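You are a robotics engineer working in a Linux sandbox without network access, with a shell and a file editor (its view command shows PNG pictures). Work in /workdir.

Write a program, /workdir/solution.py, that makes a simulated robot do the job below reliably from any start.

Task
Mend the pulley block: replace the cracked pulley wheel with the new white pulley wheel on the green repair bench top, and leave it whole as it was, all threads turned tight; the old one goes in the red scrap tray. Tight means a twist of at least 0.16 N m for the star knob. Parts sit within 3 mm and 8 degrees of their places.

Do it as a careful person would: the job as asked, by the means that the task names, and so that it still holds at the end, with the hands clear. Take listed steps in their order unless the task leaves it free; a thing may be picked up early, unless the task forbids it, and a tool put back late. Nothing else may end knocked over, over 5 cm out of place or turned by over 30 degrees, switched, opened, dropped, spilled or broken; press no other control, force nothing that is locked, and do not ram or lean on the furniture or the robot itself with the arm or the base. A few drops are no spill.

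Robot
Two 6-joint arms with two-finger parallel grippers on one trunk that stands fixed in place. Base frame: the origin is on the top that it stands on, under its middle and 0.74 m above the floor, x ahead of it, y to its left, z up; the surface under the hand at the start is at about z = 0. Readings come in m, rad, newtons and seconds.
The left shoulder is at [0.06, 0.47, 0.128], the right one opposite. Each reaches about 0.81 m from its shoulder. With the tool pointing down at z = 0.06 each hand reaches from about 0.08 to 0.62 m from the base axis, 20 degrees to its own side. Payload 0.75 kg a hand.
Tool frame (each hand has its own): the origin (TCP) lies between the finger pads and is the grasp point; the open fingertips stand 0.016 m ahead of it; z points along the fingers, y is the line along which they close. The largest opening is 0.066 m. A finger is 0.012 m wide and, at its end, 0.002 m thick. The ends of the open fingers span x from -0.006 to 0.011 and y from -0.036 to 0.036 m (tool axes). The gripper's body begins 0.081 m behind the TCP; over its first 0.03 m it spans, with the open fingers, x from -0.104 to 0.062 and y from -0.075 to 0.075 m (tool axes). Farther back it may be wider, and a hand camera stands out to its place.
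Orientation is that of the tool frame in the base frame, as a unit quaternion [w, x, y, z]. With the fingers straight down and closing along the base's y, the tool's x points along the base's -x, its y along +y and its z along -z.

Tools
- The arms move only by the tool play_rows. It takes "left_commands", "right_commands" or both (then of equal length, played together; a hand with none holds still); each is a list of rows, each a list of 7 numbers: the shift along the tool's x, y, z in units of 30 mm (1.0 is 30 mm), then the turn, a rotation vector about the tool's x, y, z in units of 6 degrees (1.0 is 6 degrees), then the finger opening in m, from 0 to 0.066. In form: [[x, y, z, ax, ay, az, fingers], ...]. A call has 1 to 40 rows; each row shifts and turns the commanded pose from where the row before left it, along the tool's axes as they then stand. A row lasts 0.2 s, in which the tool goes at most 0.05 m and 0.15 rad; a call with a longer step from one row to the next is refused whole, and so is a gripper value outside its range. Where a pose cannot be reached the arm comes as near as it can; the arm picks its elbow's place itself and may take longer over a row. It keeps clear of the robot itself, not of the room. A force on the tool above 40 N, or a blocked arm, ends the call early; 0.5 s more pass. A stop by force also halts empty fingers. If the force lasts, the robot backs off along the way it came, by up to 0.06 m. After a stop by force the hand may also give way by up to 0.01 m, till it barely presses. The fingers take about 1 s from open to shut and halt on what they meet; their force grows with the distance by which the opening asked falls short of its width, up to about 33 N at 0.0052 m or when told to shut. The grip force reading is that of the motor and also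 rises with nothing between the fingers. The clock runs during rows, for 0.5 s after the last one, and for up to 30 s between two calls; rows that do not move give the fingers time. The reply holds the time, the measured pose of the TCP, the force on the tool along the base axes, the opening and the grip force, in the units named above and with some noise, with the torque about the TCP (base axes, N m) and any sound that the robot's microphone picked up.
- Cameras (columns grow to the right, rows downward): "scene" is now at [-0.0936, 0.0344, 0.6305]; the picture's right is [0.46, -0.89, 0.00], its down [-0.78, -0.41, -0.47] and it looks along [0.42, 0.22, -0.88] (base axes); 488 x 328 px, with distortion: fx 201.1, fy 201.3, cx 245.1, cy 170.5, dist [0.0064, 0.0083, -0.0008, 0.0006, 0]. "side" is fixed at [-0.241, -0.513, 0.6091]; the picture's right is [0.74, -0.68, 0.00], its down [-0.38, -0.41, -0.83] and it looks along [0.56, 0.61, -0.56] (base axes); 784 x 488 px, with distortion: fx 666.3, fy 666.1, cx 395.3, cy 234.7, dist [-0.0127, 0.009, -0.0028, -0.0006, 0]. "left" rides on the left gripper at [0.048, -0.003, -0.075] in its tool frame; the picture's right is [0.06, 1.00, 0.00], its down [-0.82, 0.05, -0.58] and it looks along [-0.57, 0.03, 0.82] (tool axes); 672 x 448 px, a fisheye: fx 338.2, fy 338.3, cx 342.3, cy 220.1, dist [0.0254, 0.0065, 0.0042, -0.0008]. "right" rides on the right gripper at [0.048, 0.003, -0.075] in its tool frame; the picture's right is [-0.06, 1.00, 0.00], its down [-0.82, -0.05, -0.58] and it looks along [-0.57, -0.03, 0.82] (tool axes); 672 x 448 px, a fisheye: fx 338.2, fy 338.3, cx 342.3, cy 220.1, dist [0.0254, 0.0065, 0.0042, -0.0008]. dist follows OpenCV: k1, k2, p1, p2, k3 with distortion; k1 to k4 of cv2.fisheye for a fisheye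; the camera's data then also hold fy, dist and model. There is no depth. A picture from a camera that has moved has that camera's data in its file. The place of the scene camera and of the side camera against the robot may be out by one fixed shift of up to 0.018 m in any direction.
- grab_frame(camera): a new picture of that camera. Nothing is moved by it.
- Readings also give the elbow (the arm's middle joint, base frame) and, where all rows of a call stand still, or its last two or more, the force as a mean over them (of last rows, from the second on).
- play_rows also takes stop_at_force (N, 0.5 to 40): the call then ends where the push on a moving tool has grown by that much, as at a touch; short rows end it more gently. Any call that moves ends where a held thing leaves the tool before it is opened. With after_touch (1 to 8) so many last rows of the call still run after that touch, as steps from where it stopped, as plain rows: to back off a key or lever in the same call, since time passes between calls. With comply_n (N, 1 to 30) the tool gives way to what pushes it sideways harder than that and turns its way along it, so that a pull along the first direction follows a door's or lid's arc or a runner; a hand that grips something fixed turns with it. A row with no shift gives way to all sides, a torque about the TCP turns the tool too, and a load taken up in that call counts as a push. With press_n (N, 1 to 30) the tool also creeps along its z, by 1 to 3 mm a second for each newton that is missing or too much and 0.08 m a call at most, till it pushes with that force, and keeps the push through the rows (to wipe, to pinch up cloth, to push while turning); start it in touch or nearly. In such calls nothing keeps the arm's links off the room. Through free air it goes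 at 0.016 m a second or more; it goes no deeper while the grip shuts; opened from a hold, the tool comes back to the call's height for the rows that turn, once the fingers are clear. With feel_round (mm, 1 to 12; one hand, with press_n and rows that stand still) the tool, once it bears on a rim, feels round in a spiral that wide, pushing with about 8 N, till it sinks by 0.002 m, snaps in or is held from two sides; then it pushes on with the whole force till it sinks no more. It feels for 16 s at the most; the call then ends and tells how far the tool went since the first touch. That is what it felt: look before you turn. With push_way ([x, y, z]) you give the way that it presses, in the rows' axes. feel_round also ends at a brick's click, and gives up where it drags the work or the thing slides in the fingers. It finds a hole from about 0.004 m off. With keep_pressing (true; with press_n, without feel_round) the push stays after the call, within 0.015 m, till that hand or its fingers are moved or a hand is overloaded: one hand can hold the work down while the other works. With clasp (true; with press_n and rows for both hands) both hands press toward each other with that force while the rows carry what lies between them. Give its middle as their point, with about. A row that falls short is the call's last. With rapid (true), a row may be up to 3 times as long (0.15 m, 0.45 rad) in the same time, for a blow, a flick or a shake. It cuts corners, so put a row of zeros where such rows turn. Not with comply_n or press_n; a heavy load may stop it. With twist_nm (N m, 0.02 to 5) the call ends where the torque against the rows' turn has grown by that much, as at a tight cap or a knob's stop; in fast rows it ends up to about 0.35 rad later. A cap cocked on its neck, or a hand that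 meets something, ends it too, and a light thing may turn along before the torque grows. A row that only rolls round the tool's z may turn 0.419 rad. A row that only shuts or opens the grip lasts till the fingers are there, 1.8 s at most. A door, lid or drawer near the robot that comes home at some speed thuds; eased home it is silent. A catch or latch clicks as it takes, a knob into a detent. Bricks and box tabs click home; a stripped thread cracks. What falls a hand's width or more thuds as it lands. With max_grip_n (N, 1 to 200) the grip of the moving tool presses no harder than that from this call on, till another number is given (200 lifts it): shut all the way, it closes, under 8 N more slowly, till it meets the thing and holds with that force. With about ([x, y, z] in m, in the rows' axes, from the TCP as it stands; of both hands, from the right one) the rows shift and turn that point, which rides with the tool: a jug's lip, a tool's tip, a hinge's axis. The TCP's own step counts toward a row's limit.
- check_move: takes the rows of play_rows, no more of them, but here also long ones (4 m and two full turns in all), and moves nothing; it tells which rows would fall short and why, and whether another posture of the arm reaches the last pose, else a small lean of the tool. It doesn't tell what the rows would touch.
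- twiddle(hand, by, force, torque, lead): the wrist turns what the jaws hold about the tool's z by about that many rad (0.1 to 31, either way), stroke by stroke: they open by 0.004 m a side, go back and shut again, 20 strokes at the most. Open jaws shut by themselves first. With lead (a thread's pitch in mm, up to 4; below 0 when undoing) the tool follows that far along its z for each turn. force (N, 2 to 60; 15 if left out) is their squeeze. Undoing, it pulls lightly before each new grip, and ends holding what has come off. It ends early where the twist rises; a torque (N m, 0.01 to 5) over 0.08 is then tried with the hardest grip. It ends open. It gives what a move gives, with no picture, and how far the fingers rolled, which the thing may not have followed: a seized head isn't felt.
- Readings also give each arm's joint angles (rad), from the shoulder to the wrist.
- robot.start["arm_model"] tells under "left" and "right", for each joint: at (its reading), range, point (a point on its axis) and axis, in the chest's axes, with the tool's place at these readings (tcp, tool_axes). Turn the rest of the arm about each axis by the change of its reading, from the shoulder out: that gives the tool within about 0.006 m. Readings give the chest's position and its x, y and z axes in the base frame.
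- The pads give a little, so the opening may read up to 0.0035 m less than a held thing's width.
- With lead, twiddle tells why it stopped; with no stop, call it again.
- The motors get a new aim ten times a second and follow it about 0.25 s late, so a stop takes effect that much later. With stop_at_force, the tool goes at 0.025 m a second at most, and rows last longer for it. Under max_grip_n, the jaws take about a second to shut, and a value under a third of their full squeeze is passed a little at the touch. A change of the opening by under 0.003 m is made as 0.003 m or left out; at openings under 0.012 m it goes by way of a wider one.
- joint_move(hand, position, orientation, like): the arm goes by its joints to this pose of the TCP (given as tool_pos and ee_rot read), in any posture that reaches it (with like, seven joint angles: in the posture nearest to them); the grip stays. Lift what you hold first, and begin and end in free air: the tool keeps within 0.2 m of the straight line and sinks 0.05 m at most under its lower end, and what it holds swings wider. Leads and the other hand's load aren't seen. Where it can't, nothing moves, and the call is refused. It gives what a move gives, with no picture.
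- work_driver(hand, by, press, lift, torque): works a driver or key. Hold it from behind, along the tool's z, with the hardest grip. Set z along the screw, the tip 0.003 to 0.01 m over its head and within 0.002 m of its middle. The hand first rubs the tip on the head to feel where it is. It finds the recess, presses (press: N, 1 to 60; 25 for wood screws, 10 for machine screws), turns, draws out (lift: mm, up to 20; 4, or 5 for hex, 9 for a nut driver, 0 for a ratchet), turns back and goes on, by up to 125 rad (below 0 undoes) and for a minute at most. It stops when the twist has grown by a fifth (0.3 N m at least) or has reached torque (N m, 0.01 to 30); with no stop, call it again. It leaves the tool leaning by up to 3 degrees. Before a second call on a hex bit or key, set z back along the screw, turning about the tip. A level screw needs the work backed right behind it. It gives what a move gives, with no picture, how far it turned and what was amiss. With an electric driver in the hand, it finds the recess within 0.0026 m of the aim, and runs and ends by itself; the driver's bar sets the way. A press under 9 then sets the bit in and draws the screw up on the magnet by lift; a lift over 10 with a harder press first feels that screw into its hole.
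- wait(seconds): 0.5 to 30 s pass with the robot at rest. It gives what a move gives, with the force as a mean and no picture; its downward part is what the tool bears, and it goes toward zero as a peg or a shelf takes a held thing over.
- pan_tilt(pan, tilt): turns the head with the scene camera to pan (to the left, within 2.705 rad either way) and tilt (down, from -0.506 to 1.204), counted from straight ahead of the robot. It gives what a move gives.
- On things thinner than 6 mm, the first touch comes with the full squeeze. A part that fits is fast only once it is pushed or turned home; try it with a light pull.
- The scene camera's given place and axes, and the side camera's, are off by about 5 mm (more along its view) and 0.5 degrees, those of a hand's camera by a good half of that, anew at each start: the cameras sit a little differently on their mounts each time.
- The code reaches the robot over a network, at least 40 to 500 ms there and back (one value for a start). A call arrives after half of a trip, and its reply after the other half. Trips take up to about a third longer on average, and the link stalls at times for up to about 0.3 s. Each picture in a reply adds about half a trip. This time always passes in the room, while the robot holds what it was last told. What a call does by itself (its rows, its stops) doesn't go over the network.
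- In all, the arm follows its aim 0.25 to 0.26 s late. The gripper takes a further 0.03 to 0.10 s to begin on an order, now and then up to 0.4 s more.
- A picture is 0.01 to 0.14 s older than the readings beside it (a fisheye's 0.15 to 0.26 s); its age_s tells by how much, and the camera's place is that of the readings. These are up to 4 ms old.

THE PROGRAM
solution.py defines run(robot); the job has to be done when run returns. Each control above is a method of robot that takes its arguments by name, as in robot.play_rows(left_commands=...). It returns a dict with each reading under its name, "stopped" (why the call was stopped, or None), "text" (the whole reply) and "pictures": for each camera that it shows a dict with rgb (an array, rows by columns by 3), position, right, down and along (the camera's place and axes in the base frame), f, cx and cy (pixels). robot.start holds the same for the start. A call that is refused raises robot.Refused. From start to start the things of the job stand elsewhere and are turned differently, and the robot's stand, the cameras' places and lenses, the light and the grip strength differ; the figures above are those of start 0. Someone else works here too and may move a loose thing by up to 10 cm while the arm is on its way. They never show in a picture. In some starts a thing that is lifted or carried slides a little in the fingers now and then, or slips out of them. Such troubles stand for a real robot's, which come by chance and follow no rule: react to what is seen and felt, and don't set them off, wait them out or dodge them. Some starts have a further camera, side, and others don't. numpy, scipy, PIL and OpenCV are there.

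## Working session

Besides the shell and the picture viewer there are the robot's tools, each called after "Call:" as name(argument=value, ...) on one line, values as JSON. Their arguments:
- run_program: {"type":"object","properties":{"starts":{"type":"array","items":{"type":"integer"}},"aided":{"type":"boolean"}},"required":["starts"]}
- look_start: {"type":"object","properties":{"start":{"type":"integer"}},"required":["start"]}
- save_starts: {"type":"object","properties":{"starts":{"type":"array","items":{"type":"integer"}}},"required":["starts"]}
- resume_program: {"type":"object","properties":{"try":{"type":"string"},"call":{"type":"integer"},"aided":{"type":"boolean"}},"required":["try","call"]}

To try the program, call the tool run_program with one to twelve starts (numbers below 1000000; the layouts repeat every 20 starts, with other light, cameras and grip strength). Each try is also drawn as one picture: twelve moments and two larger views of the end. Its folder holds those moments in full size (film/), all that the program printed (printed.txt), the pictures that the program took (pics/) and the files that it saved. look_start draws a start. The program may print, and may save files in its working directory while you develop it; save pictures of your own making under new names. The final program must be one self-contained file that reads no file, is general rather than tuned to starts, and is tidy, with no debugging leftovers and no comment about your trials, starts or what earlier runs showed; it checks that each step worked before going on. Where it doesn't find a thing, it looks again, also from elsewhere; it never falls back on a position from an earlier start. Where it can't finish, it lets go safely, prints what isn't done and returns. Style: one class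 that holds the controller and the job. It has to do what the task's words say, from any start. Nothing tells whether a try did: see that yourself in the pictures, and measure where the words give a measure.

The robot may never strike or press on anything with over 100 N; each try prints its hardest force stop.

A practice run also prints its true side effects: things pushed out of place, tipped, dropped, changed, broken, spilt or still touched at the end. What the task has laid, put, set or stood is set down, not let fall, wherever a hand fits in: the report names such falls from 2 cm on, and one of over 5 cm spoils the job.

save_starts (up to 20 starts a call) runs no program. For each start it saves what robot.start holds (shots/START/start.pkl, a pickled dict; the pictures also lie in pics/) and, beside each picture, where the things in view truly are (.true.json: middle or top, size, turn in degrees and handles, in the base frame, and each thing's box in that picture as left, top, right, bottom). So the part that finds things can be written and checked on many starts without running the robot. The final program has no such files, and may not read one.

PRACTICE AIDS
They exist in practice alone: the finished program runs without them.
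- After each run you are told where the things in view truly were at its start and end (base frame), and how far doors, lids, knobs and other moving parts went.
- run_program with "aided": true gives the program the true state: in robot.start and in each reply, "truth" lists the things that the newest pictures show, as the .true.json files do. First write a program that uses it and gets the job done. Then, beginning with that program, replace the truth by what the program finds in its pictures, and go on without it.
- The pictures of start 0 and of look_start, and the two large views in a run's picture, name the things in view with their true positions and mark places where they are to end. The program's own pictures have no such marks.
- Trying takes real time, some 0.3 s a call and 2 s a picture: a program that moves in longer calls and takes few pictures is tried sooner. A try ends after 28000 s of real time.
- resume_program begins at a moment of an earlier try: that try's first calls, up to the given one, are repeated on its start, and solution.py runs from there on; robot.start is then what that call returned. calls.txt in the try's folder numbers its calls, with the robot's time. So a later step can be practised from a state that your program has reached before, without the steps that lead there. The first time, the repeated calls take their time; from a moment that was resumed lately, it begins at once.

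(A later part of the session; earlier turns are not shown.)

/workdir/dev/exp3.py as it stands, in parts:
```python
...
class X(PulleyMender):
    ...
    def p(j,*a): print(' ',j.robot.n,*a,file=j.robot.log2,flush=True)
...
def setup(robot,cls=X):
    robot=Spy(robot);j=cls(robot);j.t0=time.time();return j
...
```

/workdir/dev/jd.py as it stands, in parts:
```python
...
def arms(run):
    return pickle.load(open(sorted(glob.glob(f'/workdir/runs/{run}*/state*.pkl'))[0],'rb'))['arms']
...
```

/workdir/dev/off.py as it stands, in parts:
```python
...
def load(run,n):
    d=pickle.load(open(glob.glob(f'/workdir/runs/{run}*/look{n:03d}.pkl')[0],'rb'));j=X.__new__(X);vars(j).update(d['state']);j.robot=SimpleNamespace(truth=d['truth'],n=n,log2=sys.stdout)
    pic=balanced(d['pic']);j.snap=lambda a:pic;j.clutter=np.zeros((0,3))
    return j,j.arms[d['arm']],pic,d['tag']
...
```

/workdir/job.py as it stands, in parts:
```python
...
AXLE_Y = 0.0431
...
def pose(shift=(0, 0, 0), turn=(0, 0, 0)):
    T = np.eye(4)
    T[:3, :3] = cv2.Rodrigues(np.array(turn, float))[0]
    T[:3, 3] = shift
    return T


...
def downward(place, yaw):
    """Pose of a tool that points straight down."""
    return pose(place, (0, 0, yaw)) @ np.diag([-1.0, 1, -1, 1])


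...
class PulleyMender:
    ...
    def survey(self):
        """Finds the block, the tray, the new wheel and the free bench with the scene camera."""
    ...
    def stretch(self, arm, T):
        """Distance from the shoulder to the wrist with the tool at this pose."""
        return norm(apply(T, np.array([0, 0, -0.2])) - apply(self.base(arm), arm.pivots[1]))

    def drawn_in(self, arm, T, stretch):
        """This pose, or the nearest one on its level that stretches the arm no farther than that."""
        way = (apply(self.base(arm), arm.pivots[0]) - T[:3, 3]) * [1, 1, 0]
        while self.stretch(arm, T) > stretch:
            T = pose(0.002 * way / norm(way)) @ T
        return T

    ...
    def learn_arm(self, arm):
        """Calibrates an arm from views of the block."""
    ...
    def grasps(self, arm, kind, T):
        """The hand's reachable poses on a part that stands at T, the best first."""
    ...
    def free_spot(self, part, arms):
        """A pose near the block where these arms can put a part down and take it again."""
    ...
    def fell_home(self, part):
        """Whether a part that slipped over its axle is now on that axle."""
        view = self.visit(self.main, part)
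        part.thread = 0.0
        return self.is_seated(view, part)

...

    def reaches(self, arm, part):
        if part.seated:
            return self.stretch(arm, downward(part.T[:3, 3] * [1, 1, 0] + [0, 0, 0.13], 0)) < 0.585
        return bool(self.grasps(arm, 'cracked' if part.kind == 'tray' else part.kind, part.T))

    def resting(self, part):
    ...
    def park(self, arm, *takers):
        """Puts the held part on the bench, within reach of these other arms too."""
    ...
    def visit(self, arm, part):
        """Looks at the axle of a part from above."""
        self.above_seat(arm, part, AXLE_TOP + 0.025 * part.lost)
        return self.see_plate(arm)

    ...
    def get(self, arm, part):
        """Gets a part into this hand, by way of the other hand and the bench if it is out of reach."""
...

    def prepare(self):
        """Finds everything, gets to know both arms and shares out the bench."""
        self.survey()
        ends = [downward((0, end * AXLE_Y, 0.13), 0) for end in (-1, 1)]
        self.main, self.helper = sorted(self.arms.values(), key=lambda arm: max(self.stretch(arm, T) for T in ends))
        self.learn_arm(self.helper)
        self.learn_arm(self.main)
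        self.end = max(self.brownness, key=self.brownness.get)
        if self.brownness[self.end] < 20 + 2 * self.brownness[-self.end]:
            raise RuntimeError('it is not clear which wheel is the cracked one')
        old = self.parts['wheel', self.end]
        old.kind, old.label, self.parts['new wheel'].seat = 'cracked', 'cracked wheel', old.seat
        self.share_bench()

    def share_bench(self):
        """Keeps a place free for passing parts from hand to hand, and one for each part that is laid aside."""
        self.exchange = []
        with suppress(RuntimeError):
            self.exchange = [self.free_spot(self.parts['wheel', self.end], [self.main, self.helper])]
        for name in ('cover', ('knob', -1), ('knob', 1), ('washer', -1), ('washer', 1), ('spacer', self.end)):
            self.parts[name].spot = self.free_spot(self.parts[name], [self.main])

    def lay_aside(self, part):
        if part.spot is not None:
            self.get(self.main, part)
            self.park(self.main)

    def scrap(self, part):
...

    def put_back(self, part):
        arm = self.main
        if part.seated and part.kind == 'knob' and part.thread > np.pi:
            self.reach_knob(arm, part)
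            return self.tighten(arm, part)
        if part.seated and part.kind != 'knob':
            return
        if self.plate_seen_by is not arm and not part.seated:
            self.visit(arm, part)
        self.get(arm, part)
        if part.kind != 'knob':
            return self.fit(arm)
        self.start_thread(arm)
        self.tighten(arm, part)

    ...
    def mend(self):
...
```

```bash
cd /workdir && ls dev | head -80; cat dev/exp3.py | head -80
```

```text
__pycache__
ba.py
cases.py
col.py
dbg.py
drop.py
exp1.py
exp3.py
fake.py
jd.py
jd2.py
jd3.py
jd4.py
jd5.py
job_v1.py
job_v10.py
job_v11.py
job_v12.py
job_v13.py
job_v2.py
job_v3.py
job_v4.py
job_v5.py
job_v6.py
job_v7.py
job_v8.py
job_v9.py
k1.py
k2.py
k3.py
k4.py
k5.py
kin.py
lay.py
lk.py
off.py
sm.py
sv.py
t1.py
t10.py
t11.py
t12.py
t13.py
t2.py
t3.py
t4.py
t5.py
t6.py
t7.py
t8.py
t9.py
t_117.py
t_127.py
t_129.py
t_a.py
t_all.py
t_at.py
t_c.py
t_cls.py
t_col.py
t_e.py
t_g.py
t_j.py
t_ly.py
t_room.py
t_share.py
t_sp.py
t_tr.py
t_tr2.py
t_v.py
vis.py
z1.py
from dbg import *
import time,job
NAMES=dict(knob='star knob',washer='thick washer',cover='cover plate',wheel='white pulley',cracked='cracked',tray='scrap tray',spacer='spacer')
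_bp=job.best_pose;_fr=job.fit_rims
SH=[]
def fr(*a):
    r=_fr(*a);SH.append(round(float(r[1]),2));return r
job.fit_rims=fr
def sh():
    r=SH[:];SH.clear();return r
_lp=job.lying_pose;_lk=job.likely_places;J=[]
def lp(views,kind,place):
    t=time.process_time();T,o=_lp(views,kind,place);j=J[0]
    j.p('LYING',kind,'views',len(views),'overlap %.2f'%o,'middle',apply(T,middle(kind))*1e3,'tilt %.0f'%np.degrees(np.arccos(T[2,2])),'az %.0f'%np.degrees(np.arctan2(T[1,2],T[0,2])),'low %.1f'%(stood_up(T,kind)[2,3]*1e3),'cpu %.1f'%(time.process_time()-t),'TRUTH',j.truths(kind));return T,o
def lk(views,kind,c,half,bare):
    r=_lk(views,kind,c,half,bare)
    if half>0.1: J[0].p('places',len(views),np.round(np.array(r)*1e3).tolist())
    return r
job.lying_pose=lp;job.likely_places=lk
class X(PulleyMender):
    def truths(j,kind):
        return [(np.round(apply(j.base(j.main),np.array(t['centre']))*1e3).astype(int).tolist(),t['tilt']) for t in j.robot.truth or [] if NAMES[kind] in t['name'] and 'centre' in t]
    def upright_pose(j,*a): sh();r=super().upright_pose(*a);j.p('stands',r is not None,sh());return r
    def has_room(j,p,g):
        r=super().has_room(p,g)
        if not r: j.p('NO ROOM',p.label,p.T[:3,3]*1e3)
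        return r
    def in_tray(j,a,p):
        r=super().in_tray(a,p);j.p('IN TRAY',r,apply(inv(j.parts['tray'].T),p.T[:3,3])*1e3);return r
    def stray_grasp(j,a,p):
        r=super().stray_grasp(a,p);j.p('stray room %.1f'%(r[1]*1e3));return r
    def drag_out(j,a,p):
        m=j.move
        def mv(*k,**o): e=m(*k,**o);j.show(a,'drag move');return e
        j.move=mv
        try: super().drag_out(a,p)
        finally: del j.move
        j.p('dragged',p.T[:3,3]*1e3)
    def pick_stray(j,a,p,G):
        try: super().pick_stray(a,p,G)
        finally: j.show(a,'picked stray, lean %.0f'%np.degrees(np.arccos(-j.tool(a)[2,2])))
    def tip_out(j,a):
        super().tip_out(a);j.show(a,'tipped out, lean %.0f'%np.degrees(np.arccos(-j.tool(a)[2,2])))
    def p(j,*a): print(' ',j.robot.n,*a,file=j.robot.log2,flush=True)
    def snap(j,a):
        J[:]=[j]
        raw=j.robot.grab_frame(camera=a.name)['pictures'][a.name];tag=':'.join(f for f in (sys._getframe(k).f_code.co_name for k in (2,3,4,5)))
        pickle.dump(dict(pic=raw,state={k:v for k,v in state(j).items() if k not in('spots','clutter')},tag=tag,arm=a.name,truth=j.robot.truth),open(f'look{j.robot.n:03d}.pkl','wb'))
        return balanced(raw)
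    def persist(j,step,*part):
        super().persist(step,*part);j.done=getattr(j,'done',-1)+1
        pickle.dump(state(j),open(f'state{j.robot.n:03d}.pkl','wb'));j.p('CHECKPOINT',j.done,step.__name__,[p.label for p in part],'clock',j.reply['clock'],'wall',round(time.time()-j.t0))
    def play(j,a,commands,*k,**o):
        q0=a.q;lead=j.leads(a,j.tool(a));c0=j.inverse(a,a.command,a.q)
        try: return super().play(a,commands,*k,**o)
        finally:
            path=[];q=q0
            for C in commands:
                q=j.inverse(a,C,q if q is not None else a.q);path.append(q)
            tag=':'.join(sys._getframe(i).f_code.co_name for i in (1,2,3))
            pickle.dump(dict(n=j.robot.n,arm=a.name,q0=q0,c0=c0,path=path,q=a.q,lead=lead,tag=tag,held=a.held and a.held.kind,F=j.reply[a.name+'_force'],M=j.reply[a.name+'_ft_torque'],tool=j.tool(a),still=k[0] if k else o.get('still',2),w=a.width,t=j.reply['clock']),j.robot.jl);j.robot.jl.flush()
    def show(j,a,tag=''): j.p(tag,'tcp',j.tool(a)[:3,3]*1e3,'w',a.width,'F',j.reply[a.name+'_force'],'q6',round(a.q[5],2))
    def see_block(j,a,pic):
        b=j.tool(a);ok=super().see_block(a,pic);j.p('block',a.name,ok,gap(j.tool(a),b)*1e3);return ok
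    def see_plate(j,a):
        v=super().see_plate(a);j.p('plate',twist(j.parts['plate'].T)[[0,1,5]]*1e3,sh());return v
    def see_held(j,a):
        b=a.held.in_hand;v=super().see_held(a);j.p('held',a.held.label,a.held.in_hand[:3,3]*1e3,'change',twist(inv(b)@a.held.in_hand)*1e3,'foot',j.where(a.held)[:3,3]*1e3,sh());return v
    def locate(j,a,p,*k):
        b=p.T;ok=super().locate(a,p,*k);j.p('locate',p.label,ok,p.T[:3,3]*1e3,'change',gap(p.T,b)[[0,1,2,5]]*1e3,sh());return ok
    def is_bare(j,*a):
        r=super().is_bare(*a)
        if not r: j.p('NOT BARE')
        return r
    def search(j,p):
        J[:]=[j];j.p('SEARCH',p.label)
        try: super().search(p)
        except RuntimeError as e: j.p('SEARCH FAILED',e,j.truths(p.kind));raise
        j.p('FOUND',p.label,'seated' if p.seated else '',p.T[:3,3]*1e3,j.truths(p.kind))
    def overview(j,*a):
v11 as solution.py at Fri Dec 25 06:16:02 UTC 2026
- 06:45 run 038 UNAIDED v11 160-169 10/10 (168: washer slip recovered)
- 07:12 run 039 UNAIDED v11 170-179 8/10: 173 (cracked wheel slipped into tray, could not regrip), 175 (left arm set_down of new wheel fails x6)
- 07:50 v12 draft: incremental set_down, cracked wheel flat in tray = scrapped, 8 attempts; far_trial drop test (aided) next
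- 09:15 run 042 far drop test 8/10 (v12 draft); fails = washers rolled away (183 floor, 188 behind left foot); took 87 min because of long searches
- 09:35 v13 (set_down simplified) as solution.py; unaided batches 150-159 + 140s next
```

```bash
cd /workdir; sed -n '80,200p' dev/exp3.py; cat dev/dbg.py | head -80; cat dev/fake.py; f=$(ls shots/4/*/*scene*.true.json shots/4/*scene*.true.json 2>/dev/null | head -1); echo $f; head -c 600 $f
```

```text
    def overview(j,*a):
        v=super().overview(*a);pickle.dump(dict(view=v,truth=j.robot.truth),open(f'scene{j.robot.n:03d}.pkl','wb')) if j.robot.n>20 else 0;return v
    def lose(j,a): j.p('LOST',a.held.label,j.where(a.held)[:3,3]*1e3,j.reply['stopped']);return super().lose(a)
    def free_hands(j): j.p('FREE HANDS');super().free_hands()
    def set_down(j,a,T):
        m=j.move;H=[];p=a.held
        def mv(a,g,**o): e=m(a,g,**o);H.append('%.1f>%.1f/%.0fN'%((g[2,3]-z0)*1e3,(j.tool(a)[2,3]-z0)*1e3,j.force(a)));return e
        z0=j.hand_for(a,T)[2,3];j.move=mv
        try: super().set_down(a,T)
        finally: del j.move;j.p('LOWER',a.name,p.label,'z%.0f'%(T[2,3]*1e3),*H)
        j.show(a,'set down %.1f'%((j.where(a.held)[2,3]-T[2,3])*1e3))
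    def thread_on(j,a,T,n):
        super().thread_on(a,T,n);j.show(a,'threaded %.1f %s'%((AXLE_TOP-j.where(a.held)[2,3])*1e3,n*1e3))
    def fit(j,a): super().fit(a);j.p('seat share',sh())
    def close_on(j,a,p):
        try: super().close_on(a,p)
        finally: j.show(a,'gripped %s %s'%(p.label,None if p.in_hand is None else p.in_hand[:3,3]*1e3))
    def is_fast(j,a):
        z=j.tool(a)[2,3];m=j.move
        def mv(*k,**o): e=m(*k,**o);j.p('pull error',round(e[2]*1e3,1),'F',j.force(a));return e
        j.move=mv
        try: r=super().is_fast(a)
        finally: del j.move
        j.p('fast',r);return r
    def stroke(j,a,p,angle,**o):
        r=super().stroke(a,p,angle,**o);j.p('stroke %.2f'%angle,r,'turns %.2f'%(p.thread/6.283),'off',(j.tool(a)[:3,3]-(p.T@GRIPS['knob'].tool)[:3,3])*1e3,'w',a.width,'Fz',j.force(a),'Tz',j.torque(a));return r
def setup(robot,cls=X):
    robot=Spy(robot);j=cls(robot);j.t0=time.time();return j
def resume(robot,path,cls=X):
    n=int(path[-7:-4]);robot=Spy(robot,n);j=cls.__new__(cls);vars(j).update(pickle.load(open('/workdir/runs/'+path,'rb')));j.robot=robot;j.t0=time.time();return j
def go_on(j,last=99):
    for _,step,part in j.steps()[j.done:last]: j.persist(step,part)
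    j.call_on(None)
import sys,pickle,time,copy,numpy as np,cv2
sys.path[:0]=['/workdir','/workdir/dev']
from job import *
np.set_printoptions(precision=2,suppress=True,linewidth=200)
class Spy:
    """counts calls, keeps texts"""
    def __init__(s,robot,n=0): s.r=robot;s.n=n;s.start=robot.start;s.Refused=robot.Refused;s.truth=None;s.log=open('texts.txt','w');s.log2=open('log.txt','w');s.jl=open('joints.pkl','wb')
    def __getattr__(s,k):
        f=getattr(s.r,k)
        def g(**a):
            r=f(**a);s.n+=1
            if 'truth' in r: s.truth=r['truth']
            t=[l for l in r['text'].split('\n') if not l.startswith(('left_','right_','chest','head','clock','taken','truth')) and 'joints allow' not in l]
            s.log.write(f"{s.n} {k} {({x:y for x,y in a.items() if 'commands' not in x})} t={r.get('clock')} stopped={r['stopped']} {t}\n");s.log.flush()
            return r
        return g
def state(j): return {k:v for k,v in vars(j).items() if k not in('robot',) and not callable(v)}
def draw(pic,Tc,solids,edges=None,z=2,box=None):
    im=cv2.resize(pic['rgb'][:,:,::-1],None,fx=z,fy=z,interpolation=cv2.INTER_CUBIC);o=Tc[:3,3]
    for s in solids:
        X,t=outline(s,o,0.001);dist=np.linalg.norm(X-o,axis=1);d,w=cast(solids,o,(X-o)/dist[:,None])
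        for p in project(pic,apply(inv(Tc),X[d>dist-0.0005])): 
            u,v=np.rint((p+.5)*z-.5).astype(int)
            if 0<=u<im.shape[1] and 0<=v<im.shape[0]: im[v:v+1+(z>2),u:u+1+(z>2)]=(255,0,255)
    if edges is not None:
        for p in edges.pixels: cv2.circle(im,tuple(np.rint((p+.5)*z-.5).astype(int)),1,(0,255,255),-1)
    return im if box is None else im[box[1]*z:box[3]*z,box[0]*z:box[2]*z]
# offline check of the planning on the saved starts
from dbg import *
import time
class R:
    Refused=Exception
    def __init__(s,n): s.start=pickle.load(open(f'/workdir/shots/{n}/start.pkl','rb'))
    def pan_tilt(s,**k): return s.start
    def grab_frame(s,camera): return s.start
ims=[]
for n in map(int,sys.argv[1:]):
    j=PulleyMender(R(n));j.call_on=lambda a:None
    try: j.survey()
    except RuntimeError as e: print(n,e);continue
    t0=time.time()
    ends = [downward((0, end * AXLE_Y, 0.13), 0) for end in (-1, 1)]
    m,h=sorted(j.arms.values(), key=lambda arm: max(j.stretch(arm, T) for T in ends));P=j.parts;far=-m.side
    P['wheel',-1].kind='cracked';j.main,j.helper,j.end=m,h,-1;P['new wheel'].seat=P['wheel',-1].seat;out=[]
    try: j.share_bench()
    except RuntimeError as e: out.append('PLAN '+str(e))
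    t1=time.time()-t0
    for k in(('knob',far),('knob',-far),('washer',far),('washer',-far),'cover',('spacer',-1)):
        try: P[k].T=j.free_spot(P[k],[m]);P[k].seated=False;P[k].spot=None
        except RuntimeError: out.append(f'no room {k}')
    need=[not any(j.reaches(a,P['wheel',-1]) and j.reaches(a,P['tray']) for a in (m,h)),not j.reaches(m,P['new wheel'])]
    for k in (('wheel',-1),'new wheel'):
        try: out.append(np.round(j.free_spot(P[k],[m,h])[:2,3]*1e3))
        except RuntimeError: out.append(f'no room {k}')
    print(n,m.name,'need',need,[np.round(T[:2,3]*1e3) for T in j.exchange],out,round(t1,1),flush=True)
    im=np.full((330,360,3),255,np.uint8);px=lambda p:(int(180-p[1]*500),int(160-p[0]*500))
    for p in j.spots: cv2.circle(im,px(p),0,(0,200,0),1)
    for p in j.obstacles(): cv2.circle(im,px(p),1,(int(min(255,p[2]*2000)),0,int(max(0,255-p[2]*2000))),-1)
    for T in j.exchange: cv2.circle(im,px(T[:3,3]),14,(0,0,0),1)
    cv2.putText(im,str(n),(5,20),0,.7,(0,0,0),2);ims.append(im)
ims+=[ims[0]*0]*(-len(ims)%5)
cv2.imwrite('/workdir/view/a.png',np.vstack([np.hstack(ims[i:i+5]) for i in range(0,len(ims),5)]))
shots/4/pics/000_scene.true.json
{"time_s": 0.0, "things": [{"name": "white pulley wheel", "centre": [0.25, 0.05, 0.037], "size": [0.057, 0.057, 0.018], "yaw": -90.0, "tilt": 0, "foot_top_z": [0.028, 0.046], "box": [207, 223, 228, 233]}, {"name": "white pulley wheel", "centre": [0.231, 0.201, 0.009], "size": [0.057, 0.057, 0.018], "yaw": -165.0, "tilt": 0, "foot_top_z": [0.0, 0.018], "box": [151, 225, 174, 248]}, {"name": "cover plate", "centre": [0.25, 0.007, 0.058], "size": [0.18, 0.032, 0.008], "yaw": -90.0, "tilt": 0, "foot_top_z": [0.054, 0.062], "box": [198, 209, 267, 224]}, {"name": "thick washer", "centre": [0.25, 0.0
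```

```bash
cd /workdir && ls runs/046_start284/pics | head -8; cat runs/046_start284/pics/$(ls runs/046_start284/pics | grep 'scene.*json' | head -1) | head -c 700; echo; cat > dev/t_main.py <<'E'
from dbg import *
import json,glob
class R:
    Refused=Exception
    def __init__(s,n): s.start=pickle.load(open(f'/workdir/shots/{n}/start.pkl','rb'))
for n in range(20):
    t=json.load(open(f'/workdir/shots/{n}/pics/000_scene.true.json'))['things']
    c=[i for i in t if 'cover' in i['name']][0]['centre']
    j=PulleyMender(R(n))
    for a in j.arms.values(): a.base=inv(pose((c[0],c[1],0)))
    print(n,c[:2],{a.name:[round(j.stretch(a,downward((0,e*AXLE_Y,0.13),0)),3) for e in(-1,1)] for a in j.arms.values()})
E
cd dev && python3 t_main.py
```

```text
000_left.json
000_left.png
000_right.json
000_right.png
000_scene.json
000_scene.png
000_side.json
000_side.png
{"position": [-0.0979, 0.0143, 0.6221], "right": [0.2266, -0.974, 0.0], "down": [-0.9078, -0.2112, -0.3624], "along": [0.3529, 0.0821, -0.932], "f": 203.2, "cx": 245.1, "cy": 170.5, "fy": 203.4, "dist": [0.0064, 0.0083, -0.0008, 0.0006, 0], "model": "radial", "age_s": 0.019}
0 [0.25, 0.058] {'left': [np.float64(0.533), np.float64(0.462)], 'right': [np.float64(0.558), np.float64(0.635)]}
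1 [0.25, 0.058] {'left': [np.float64(0.533), np.float64(0.462)], 'right': [np.float64(0.559), np.float64(0.635)]}
2 [0.25, 0.058] {'left': [np.float64(0.533), np.float64(0.461)], 'right': [np.float64(0.559), np.float64(0.635)]}
3 [0.25, 0.057] {'left': [np.float64(0.534), np.float64(0.462)], 'right': [np.float64(0.558), np.float64(0.634)]}
4 [0.25, 0.007] {'left': [np.float64(0.577), np.float64(0.503)], 'right': [np.float64(0.515), np.float64(0.589)]}
5 [0.25, 0.057] {'left': [np.float64(0.534), np.float64(0.462)], 'right': [np.float64(0.558), np.float64(0.634)]}
6 [0.25, 0.057] {'left': [np.float64(0.534), np.float64(0.462)], 'right': [np.float64(0.558), np.float64(0.634)]}
7 [0.25, 0.058] {'left': [np.float64(0.533), np.float64(0.462)], 'right': [np.float64(0.559), np.float64(0.635)]}
8 [0.25, 0.108] {'left': [np.float64(0.491), np.float64(0.423)], 'right': [np.float64(0.603), np.float64(0.68)]}
9 [0.25, 0.057] {'left': [np.float64(0.534), np.float64(0.462)], 'right': [np.float64(0.558), np.float64(0.634)]}
10 [0.25, 0.058] {'left': [np.float64(0.533), np.float64(0.461)], 'right': [np.float64(0.559), np.float64(0.635)]}
11 [0.25, 0.108] {'left': [np.float64(0.491), np.float64(0.423)], 'right': [np.float64(0.603), np.float64(0.68)]}
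12 [0.25, 0.058] {'left': [np.float64(0.533), np.float64(0.462)], 'right': [np.float64(0.559), np.float64(0.635)]}
13 [0.25, -0.042] {'left': [np.float64(0.62), np.float64(0.545)], 'right': [np.float64(0.475), np.float64(0.547)]}
14 [0.25, 0.058] {'left': [np.float64(0.533), np.float64(0.462)], 'right': [np.float64(0.559), np.float64(0.635)]}
15 [0.25, -0.042] {'left': [np.float64(0.621), np.float64(0.545)], 'right': [np.float64(0.474), np.float64(0.547)]}
16 [0.25, 0.057] {'left': [np.float64(0.534), np.float64(0.462)], 'right': [np.float64(0.558), np.float64(0.634)]}
17 [0.25, 0.058] {'left': [np.float64(0.533), np.float64(0.461)], 'right': [np.float64(0.559), np.float64(0.635)]}
18 [0.25, 0.057] {'left': [np.float64(0.534), np.float64(0.462)], 'right': [np.float64(0.558), np.float64(0.634)]}
19 [0.25, 0.107] {'left': [np.float64(0.492), np.float64(0.423)], 'right': [np.float64(0.602), np.float64(0.679)]}
```

```bash
cd /workdir && python3 - <<'E'
s=open('job.py').read()
def rep(a,b):
    global s
    assert s.count(a)==1,(s.count(a),a)
    s=s.replace(a,b)
rep('''    def drawn_in(self, arm, T, stretch):
''','''    def stretch_over(self, arm, y):
        """How far an arm has to stretch to work above the block at this place along it."""
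        return self.stretch(arm, downward((0, y, 0.13), 0))

    def drawn_in(self, arm, T, stretch):
''')
rep('''        view = self.visit(self.main, part)
''','''        view = self.visit(self.fitter(part), part)
''')
rep('''    def reaches(self, arm, part):
        if part.seated:
            return self.stretch(arm, downward(part.T[:3, 3] * [1, 1, 0] + [0, 0, 0.13], 0)) < 0.585
        return bool(self.grasps(arm, 'cracked' if part.kind == 'tray' else part.kind, part.T))
''','''    def reaches_seat(self, arm, part):
        return self.stretch_over(arm, part.seat[1, 3]) < 0.582

    def reaches(self, arm, part):
        if part.seated:
            return self.reaches_seat(arm, part)
        return bool(self.grasps(arm, 'cracked' if part.kind == 'tray' else part.kind, part.T))

    def fitter(self, part):
        """The arm that takes a part off and puts it on."""
        return self.main if self.reaches_seat(self.main, part) else self.helper
''')
rep('''    def prepare(self):
        """Finds everything, gets to know both arms and shares out the bench."""
        self.survey()
        ends = [downward((0, end * AXLE_Y, 0.13), 0) for end in (-1, 1)]
        self.main, self.helper = sorted(self.arms.values(), key=lambda arm: max(self.stretch(arm, T) for T in ends))
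        self.learn_arm(self.helper)
        self.learn_arm(self.main)
''','''    def ranked_arms(self):
        """The arms, first the one that has to stretch less to work at both axles."""
        return sorted(self.arms.values(), key=lambda arm: max(self.stretch_over(arm, y) for y in (-AXLE_Y, AXLE_Y)))

    def prepare(self):
        """Finds everything, gets to know both arms and shares out the bench."""
        self.survey()
        for arm in reversed(self.ranked_arms()):
            self.learn_arm(arm)
        self.main, self.helper = self.ranked_arms()
''')
rep('''            self.parts[name].spot = self.free_spot(self.parts[name], [self.main])
''','''            part = self.parts[name]
            part.spot = self.free_spot(part, [self.fitter(part)])
''')
rep('''            self.get(self.main, part)
            self.park(self.main)
''','''            self.get(self.fitter(part), part)
            self.park(self.fitter(part))
''')
rep('''    def put_back(self, part):
        arm = self.main
''','''    def put_back(self, part):
        arm = self.fitter(part)
''')
open('job.py','w').write(s)
E
grep -n "self.main\|self.helper" job.py; awk 'length>120' job.py; cp job.py dev/job_v14.py; cp job.py frozen/job.py; ls frozen; cat runs/042_start183/solution.py | head -30; cat dev/sm.py | head -40
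```

```text
1313:        return min(self.arms.values(), key=lambda arm: self.stretch(arm, downward(place, 0)) - 0.1 * (arm is self.main))
1481:        return self.main if self.reaches_seat(self.main, part) else self.helper
1618:        other = self.helper if arm is self.main else self.main
1790:        self.main, self.helper = self.ranked_arms()
1802:            self.exchange = [self.free_spot(self.parts['wheel', self.end], [self.main, self.helper])]
1816:        arm = max((self.main, self.helper), key=lambda arm: 2 * self.reaches(arm, tray) + self.reaches(arm, part))
1878:        far, parts = -self.main.side, self.parts
__pycache__
drop.py
exp3.py
job.py
import sys; sys.path[:0]=['/workdir/frozen']
import job
sys.path[1:1]=['/workdir/dev']
from drop import *
def run(robot):
    seed=int(abs(robot.start['left_tool_pos'][0])*1e4)
    j=dsetup(robot)
    try:
        j.persist(j.prepare);far_trial(j,seed,0.4,0.08,0.2)
    except RuntimeError as e:
        print('GAVE UP',e);j.robot.plan=None;j.let_be()
import sys,re,glob,collections
for run in sys.argv[1:]:
  for d in sorted(glob.glob(f'/workdir/runs/{run}*')):
    S=collections.defaultdict(list);odd=[];L=open(d+'/log.txt').read().split('\n');tq=[];last=None
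    for l in L:
        m=re.match(r'\s*(\d+) (locate|held) ([a-z ]+?) (True |False )?\[(.*?)\] change \[(.*?)\].*\[(.*)\]$',l)
        if m:
            n,k,p,ok,pos,ch,sh=m.groups();sh=[float(x) for x in sh.split(',') if x.strip()] or [0];ch=[float(x) for x in ch.split()]
            S[k[0]+':'+p].append(max(sh) if k=='locate' else sh[0])
            if ok=='False ' or max(map(abs,ch[:3]))>(9 if k=='locate' else 2.5) or k=='held' and abs(ch[4])>30: odd.append(l)
        m=re.match(r'\s*(\d+) (plate|seat share) .*?\[?([\d.]+)\]$',l)
        if m: S[m[2]].append(float(m[3]))
        if re.search(r'LOST|FREE|SEARCH|NOT BARE|block \w+ False|False turns',l) or 'threaded' in l and '[0. 0.]' not in l: odd.append(l)
        if 'Tz' in l: last=l.split()[-1]
        if 'CHECKPOINT' in l and 'put_back' in l and 'knob' in l: tq.append(last)
    print('==',d.split('/')[-1],[l for l in L if 'CHECK' in l][-1:],'tight',tq)
    print('   ',' '.join(f'{k} {min(v):.2f}' for k,v in sorted(S.items())))
    for l in odd: print(re.sub(' +',' ',l)[:150])
```

```bash
cd /workdir && cat > solution.py <<'E'
import sys,os; sys.path[:0]=['/workdir/frozen']
import job
sys.path[1:1]=['/workdir/dev']
from exp3 import *
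START=int(os.getcwd().split('start')[-1])
class Y(X):
    def ranked_arms(j):
        r=super().ranked_arms()
        j.p('RANK',{a.name:[round(float(j.stretch_over(a,y)),4) for y in(-AXLE_Y,AXLE_Y)] for a in r})
        return r[::-1] if START in(304,333,300) else r
    def reaches_seat(j,arm,part):
        return j.stretch_over(arm,part.seat[1,3])<0.565 if START==324 else super().reaches_seat(arm,part)
def run(robot):
    setup(robot,Y).mend()
E
```

```text
(no output)
```

Call:
run_program(starts=[284,304,324,333,300], aided=true)

```text
start 284: the program ran to its end; ended at 844 s after 447 calls; force stops 0; side effects: none; picture: runs/047_start284/film.png
truly, at the start (base frame, m): white pulley wheel middle [0.25, 0.051, 0.037], turned -90.0 degrees; white pulley wheel middle [0.231, 0.201, 0.009], turned -165.0 degrees; cover plate middle [0.25, 0.008, 0.058], turned -90.0 degrees; thick washer middle [0.25, 0.051, 0.066], turned -90.0 degrees; thick washer middle [0.25, -0.035, 0.066], turned -90.0 degrees; star knob middle [0.25, 0.051, 0.084], turned -90.0 degrees; star knob middle [0.25, -0.035, 0.084], turned -90.0 degrees; cracked pulley wheel middle [0.25, -0.035, 0.037], turned -90.0 degrees; red scrap tray top [0.32, -0.211, 0.004], turned -119.0 degrees; red scrap tray middle [0.32, -0.211, 0.016], turned -119.0 degrees; axle plate middle [0.25, 0.008, 0.047], turned -90.0 degrees; valve stem middle [0.23, -0.337, 0.041], turned -90.0 degrees; tap body middle [0.318, -0.362, 0.032], turned -90.0 degrees; valve stem middle [0.23, -0.382, 0.041], turned -90.0 degrees; pulley leaflet middle [0.622, 0.016, 0.133], turned -89.0 degrees; black gasket middle [0.23, -0.424, 0.039], turned -90.0 degrees
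truly, at the end (base frame, m): white pulley wheel middle [0.25, 0.052, 0.037], turned -90.0 degrees; white pulley wheel middle [0.25, -0.035, 0.037], turned 164.0 degrees; cover plate middle [0.25, 0.008, 0.058], turned -90.0 degrees; thick washer middle [0.251, 0.051, 0.066], turned -135.0 degrees; thick washer middle [0.25, -0.035, 0.066], turned -106.0 degrees; star knob middle [0.25, 0.051, 0.084], turned 92.0 degrees; star knob middle [0.25, -0.035, 0.084], turned 84.0 degrees; cracked pulley wheel middle [0.32, -0.212, 0.013], turned -135.0 degrees; red scrap tray top [0.32, -0.211, 0.004], turned -119.0 degrees; black gasket middle [0.23, -0.424, 0.039], turned -90.0 degrees; valve stem middle [0.23, -0.382, 0.041], turned -90.0 degrees; tap body middle [0.318, -0.362, 0.032], turned -90.0 degrees; valve stem middle [0.23, -0.337, 0.041], turned -90.0 degrees; tap body middle [0.318, -0.442, 0.032], turned -90.0 degrees; black gasket middle [0.23, -0.466, 0.039], turned -90.0 degrees; red scrap tray middle [0.32, -0.211, 0.016], turned -119.0 degrees
truly, parts that move: yellow welcome box lid flap turns from 90 (shut) to 0 (open) degrees: 0 at the start, 0 to 0 on the way, 0 at the end
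Trying again, because a knob sits askew in the fingers.

start 304: the program ran to its end; ended at 849 s after 404 calls; force stops 0; side effects: none; picture: runs/047_start304/film.png
truly, at the start (base frame, m): white pulley wheel middle [0.25, 0.05, 0.037], turned -90.0 degrees; white pulley wheel middle [0.231, 0.201, 0.009], turned -165.0 degrees; cover plate middle [0.25, 0.007, 0.058], turned -90.0 degrees; thick washer middle [0.25, 0.05, 0.066], turned -90.0 degrees; thick washer middle [0.25, -0.036, 0.066], turned -90.0 degrees; star knob middle [0.25, 0.05, 0.084], turned -90.0 degrees; star knob middle [0.25, -0.036, 0.084], turned -90.0 degrees; cracked pulley wheel middle [0.25, -0.035, 0.037], turned -90.0 degrees; red scrap tray top [0.32, -0.211, 0.004], turned -119.0 degrees; red scrap tray middle [0.32, -0.211, 0.016], turned -119.0 degrees; axle plate middle [0.25, 0.007, 0.047], turned -90.0 degrees; valve stem middle [0.23, -0.338, 0.041], turned -90.0 degrees; tap body middle [0.318, -0.362, 0.032], turned -90.0 degrees; valve stem middle [0.23, -0.383, 0.041], turned -90.0 degrees; pulley leaflet middle [0.622, 0.015, 0.133], turned -89.0 degrees; black gasket middle [0.23, -0.424, 0.039], turned -90.0 degrees
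truly, at the end (base frame, m): white pulley wheel middle [0.251, 0.051, 0.037], turned -90.0 degrees; white pulley wheel middle [0.25, -0.035, 0.037], turned -45.0 degrees; cover plate middle [0.251, 0.008, 0.058], turned -90.0 degrees; thick washer middle [0.251, 0.05, 0.066], turned -90.0 degrees; thick washer middle [0.25, -0.035, 0.066], turned -75.0 degrees; star knob middle [0.25, 0.051, 0.084], turned 151.0 degrees; star knob middle [0.25, -0.035, 0.084], turned 162.0 degrees; cracked pulley wheel middle [0.319, -0.211, 0.013], turned -135.0 degrees; red scrap tray top [0.32, -0.211, 0.004], turned -119.0 degrees; black gasket middle [0.23, -0.424, 0.039], turned -90.0 degrees; valve stem middle [0.23, -0.383, 0.041], turned -90.0 degrees; tap body middle [0.318, -0.362, 0.032], turned -90.0 degrees; valve stem middle [0.23, -0.338, 0.041], turned -90.0 degrees; tap body middle [0.318, -0.442, 0.032], turned -90.0 degrees; black gasket middle [0.23, -0.466, 0.039], turned -90.0 degrees; red scrap tray middle [0.32, -0.211, 0.016], turned -119.0 degrees
truly, parts that move: yellow welcome box lid flap turns from 90 (shut) to 0 (open) degrees: 0 at the start, 0 to 0 on the way, 0 at the end

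start 324: the program ran to its end; ended at 823 s after 406 calls; force stops 0; side effects: none; picture: runs/047_start324/film.png
truly, at the start (base frame, m): white pulley wheel middle [0.25, 0.051, 0.037], turned -90.0 degrees; white pulley wheel middle [0.231, 0.201, 0.009], turned -165.0 degrees; cover plate middle [0.25, 0.008, 0.058], turned -90.0 degrees; thick washer middle [0.25, 0.051, 0.066], turned -90.0 degrees; thick washer middle [0.25, -0.035, 0.066], turned -90.0 degrees; star knob middle [0.25, 0.051, 0.084], turned -90.0 degrees; star knob middle [0.25, -0.035, 0.084], turned -90.0 degrees; cracked pulley wheel middle [0.25, -0.035, 0.037], turned -90.0 degrees; red scrap tray top [0.32, -0.211, 0.004], turned -119.0 degrees; red scrap tray middle [0.32, -0.211, 0.016], turned -119.0 degrees; valve stem middle [0.23, -0.337, 0.041], turned -90.0 degrees; axle plate middle [0.25, 0.008, 0.047], turned -90.0 degrees; tap body middle [0.318, -0.362, 0.032], turned -90.0 degrees; valve stem middle [0.23, -0.382, 0.041], turned -90.0 degrees; black gasket middle [0.23, -0.424, 0.039], turned -90.0 degrees; tap body middle [0.318, -0.442, 0.032], turned -90.0 degrees
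truly, at the end (base frame, m): white pulley wheel middle [0.25, 0.051, 0.037], turned -90.0 degrees; white pulley wheel middle [0.25, -0.035, 0.037], turned -46.0 degrees; cover plate middle [0.25, 0.007, 0.058], turned -90.0 degrees; thick washer middle [0.251, 0.05, 0.066], turned -90.0 degrees; thick washer middle [0.25, -0.035, 0.066], turned -61.0 degrees; star knob middle [0.25, 0.051, 0.084], turned 150.0 degrees; star knob middle [0.25, -0.035, 0.084], turned 162.0 degrees; cracked pulley wheel middle [0.319, -0.212, 0.013], turned -135.0 degrees; red scrap tray top [0.32, -0.211, 0.004], turned -119.0 degrees; black gasket middle [0.23, -0.424, 0.039], turned -90.0 degrees; valve stem middle [0.23, -0.382, 0.041], turned -90.0 degrees; tap body middle [0.318, -0.362, 0.032], turned -90.0 degrees; valve stem middle [0.23, -0.337, 0.041], turned -90.0 degrees; tap body middle [0.318, -0.442, 0.032], turned -90.0 degrees; black gasket middle [0.23, -0.466, 0.039], turned -90.0 degrees; red scrap tray middle [0.32, -0.211, 0.016], turned -119.0 degrees
truly, parts that move: yellow welcome box lid flap turns from 90 (shut) to 0 (open) degrees: 0 at the start, 0 to 0 on the way, 0 at the end

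start 333: the program ran to its end; ended at 790 s after 397 calls; force stops 0; side effects: none; picture: runs/047_start333/film.png
truly, at the start (base frame, m): white pulley wheel middle [0.25, 0.001, 0.037], turned -90.0 degrees; white pulley wheel middle [0.125, 0.037, 0.009], turned 129.0 degrees; cover plate middle [0.25, -0.042, 0.058], turned -90.0 degrees; thick washer middle [0.25, 0.001, 0.066], turned -90.0 degrees; thick washer middle [0.25, -0.085, 0.066], turned -90.0 degrees; star knob middle [0.25, 0.001, 0.084], turned -90.0 degrees; star knob middle [0.25, -0.085, 0.084], turned -90.0 degrees; cracked pulley wheel middle [0.25, -0.085, 0.037], turned -90.0 degrees; red scrap tray top [0.287, -0.265, 0.004], turned -80.0 degrees; axle plate middle [0.25, -0.042, 0.047], turned -90.0 degrees; valve stem middle [0.23, -0.387, 0.041], turned -90.0 degrees; tap body middle [0.318, -0.412, 0.032], turned -90.0 degrees; red scrap tray middle [0.287, -0.265, 0.016], turned -80.0 degrees; valve stem middle [0.23, -0.432, 0.041], turned -90.0 degrees; black gasket middle [0.23, -0.474, 0.039], turned -90.0 degrees; tap body middle [0.318, -0.492, 0.032], turned -90.0 degrees
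truly, at the end (base frame, m): white pulley wheel middle [0.25, 0.0, 0.037], turned -90.0 degrees; white pulley wheel middle [0.25, -0.085, 0.037], turned 175.0 degrees; cover plate middle [0.25, -0.043, 0.058], turned -90.0 degrees; thick washer middle [0.25, 0.0, 0.066], turned -120.0 degrees; thick washer middle [0.25, -0.086, 0.066], turned -151.0 degrees; star knob middle [0.25, 0.0, 0.084], turned 147.0 degrees; star knob middle [0.25, -0.086, 0.084], turned 95.0 degrees; cracked pulley wheel middle [0.287, -0.263, 0.013], turned -135.0 degrees; red scrap tray top [0.287, -0.265, 0.004], turned -80.0 degrees; valve stem middle [0.23, -0.387, 0.041], turned -90.0 degrees; tap body middle [0.318, -0.412, 0.032], turned -90.0 degrees; valve stem middle [0.23, -0.432, 0.041], turned -90.0 degrees; black gasket middle [0.23, -0.474, 0.039], turned -90.0 degrees; tap body middle [0.318, -0.492, 0.032], turned -90.0 degrees; black gasket middle [0.23, -0.516, 0.039], turned -90.0 degrees; red scrap tray middle [0.287, -0.265, 0.016], turned -80.0 degrees
truly, parts that move: yellow welcome box lid flap turns from 90 (shut) to 0 (open) degrees: 0 at the start, 0 to 0 on the way, 0 at the end; yellow welcome box right lid wing turns from 90 (shut) to 0 (open) degrees: 0 at the start, 0 to 0 on the way, 0 at the end

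start 300: the program ran to its end; ended at 872 s after 415 calls; force stops 0; side effects: none; picture: runs/047_start300/film.png
truly, at the start (base frame, m): white pulley wheel middle [0.25, 0.1, 0.037], turned -90.0 degrees; white pulley wheel middle [0.175, 0.279, 0.009], turned 71.0 degrees; cover plate middle [0.25, 0.057, 0.058], turned -90.0 degrees; thick washer middle [0.25, 0.1, 0.066], turned -90.0 degrees; thick washer middle [0.25, 0.014, 0.066], turned -90.0 degrees; star knob middle [0.25, 0.1, 0.084], turned -90.0 degrees; star knob middle [0.25, 0.014, 0.084], turned -90.0 degrees; cracked pulley wheel middle [0.25, 0.015, 0.037], turned -90.0 degrees; red scrap tray top [0.174, -0.145, 0.004], turned -79.0 degrees; axle plate middle [0.25, 0.057, 0.047], turned -90.0 degrees; pulley leaflet middle [0.513, -0.055, 0.133], turned -86.0 degrees; red scrap tray middle [0.174, -0.145, 0.016], turned -79.0 degrees; valve stem middle [0.23, -0.288, 0.041], turned -90.0 degrees; tap body middle [0.318, -0.312, 0.032], turned -90.0 degrees; valve stem middle [0.23, -0.333, 0.041], turned -90.0 degrees; black gasket middle [0.23, -0.374, 0.039], turned -90.0 degrees
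truly, at the end (base frame, m): white pulley wheel middle [0.25, 0.1, 0.037], turned -90.0 degrees; white pulley wheel middle [0.25, 0.014, 0.037], turned 130.0 degrees; cover plate middle [0.25, 0.057, 0.058], turned -90.0 degrees; thick washer middle [0.251, 0.1, 0.066], turned -135.0 degrees; thick washer middle [0.25, 0.014, 0.066], turned -62.0 degrees; star knob middle [0.25, 0.1, 0.084], turned 149.0 degrees; star knob middle [0.25, 0.014, 0.084], turned 166.0 degrees; cracked pulley wheel middle [0.175, -0.144, 0.013], turned -107.0 degrees; red scrap tray top [0.174, -0.145, 0.004], turned -79.0 degrees; black gasket middle [0.23, -0.374, 0.039], turned -90.0 degrees; black gasket middle [0.23, -0.416, 0.039], turned -90.0 degrees; tap body middle [0.318, -0.392, 0.032], turned -90.0 degrees; valve stem middle [0.23, -0.333, 0.041], turned -90.0 degrees; tap body middle [0.318, -0.312, 0.032], turned -90.0 degrees; valve stem middle [0.23, -0.288, 0.041], turned -90.0 degrees; red scrap tray middle [0.174, -0.145, 0.016], turned -79.0 degrees
truly, parts that move: yellow welcome box lid flap turns from 90 (shut) to 0 (open) degrees: 0 at the start, 0 to 0 on the way, 0 at the end
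```

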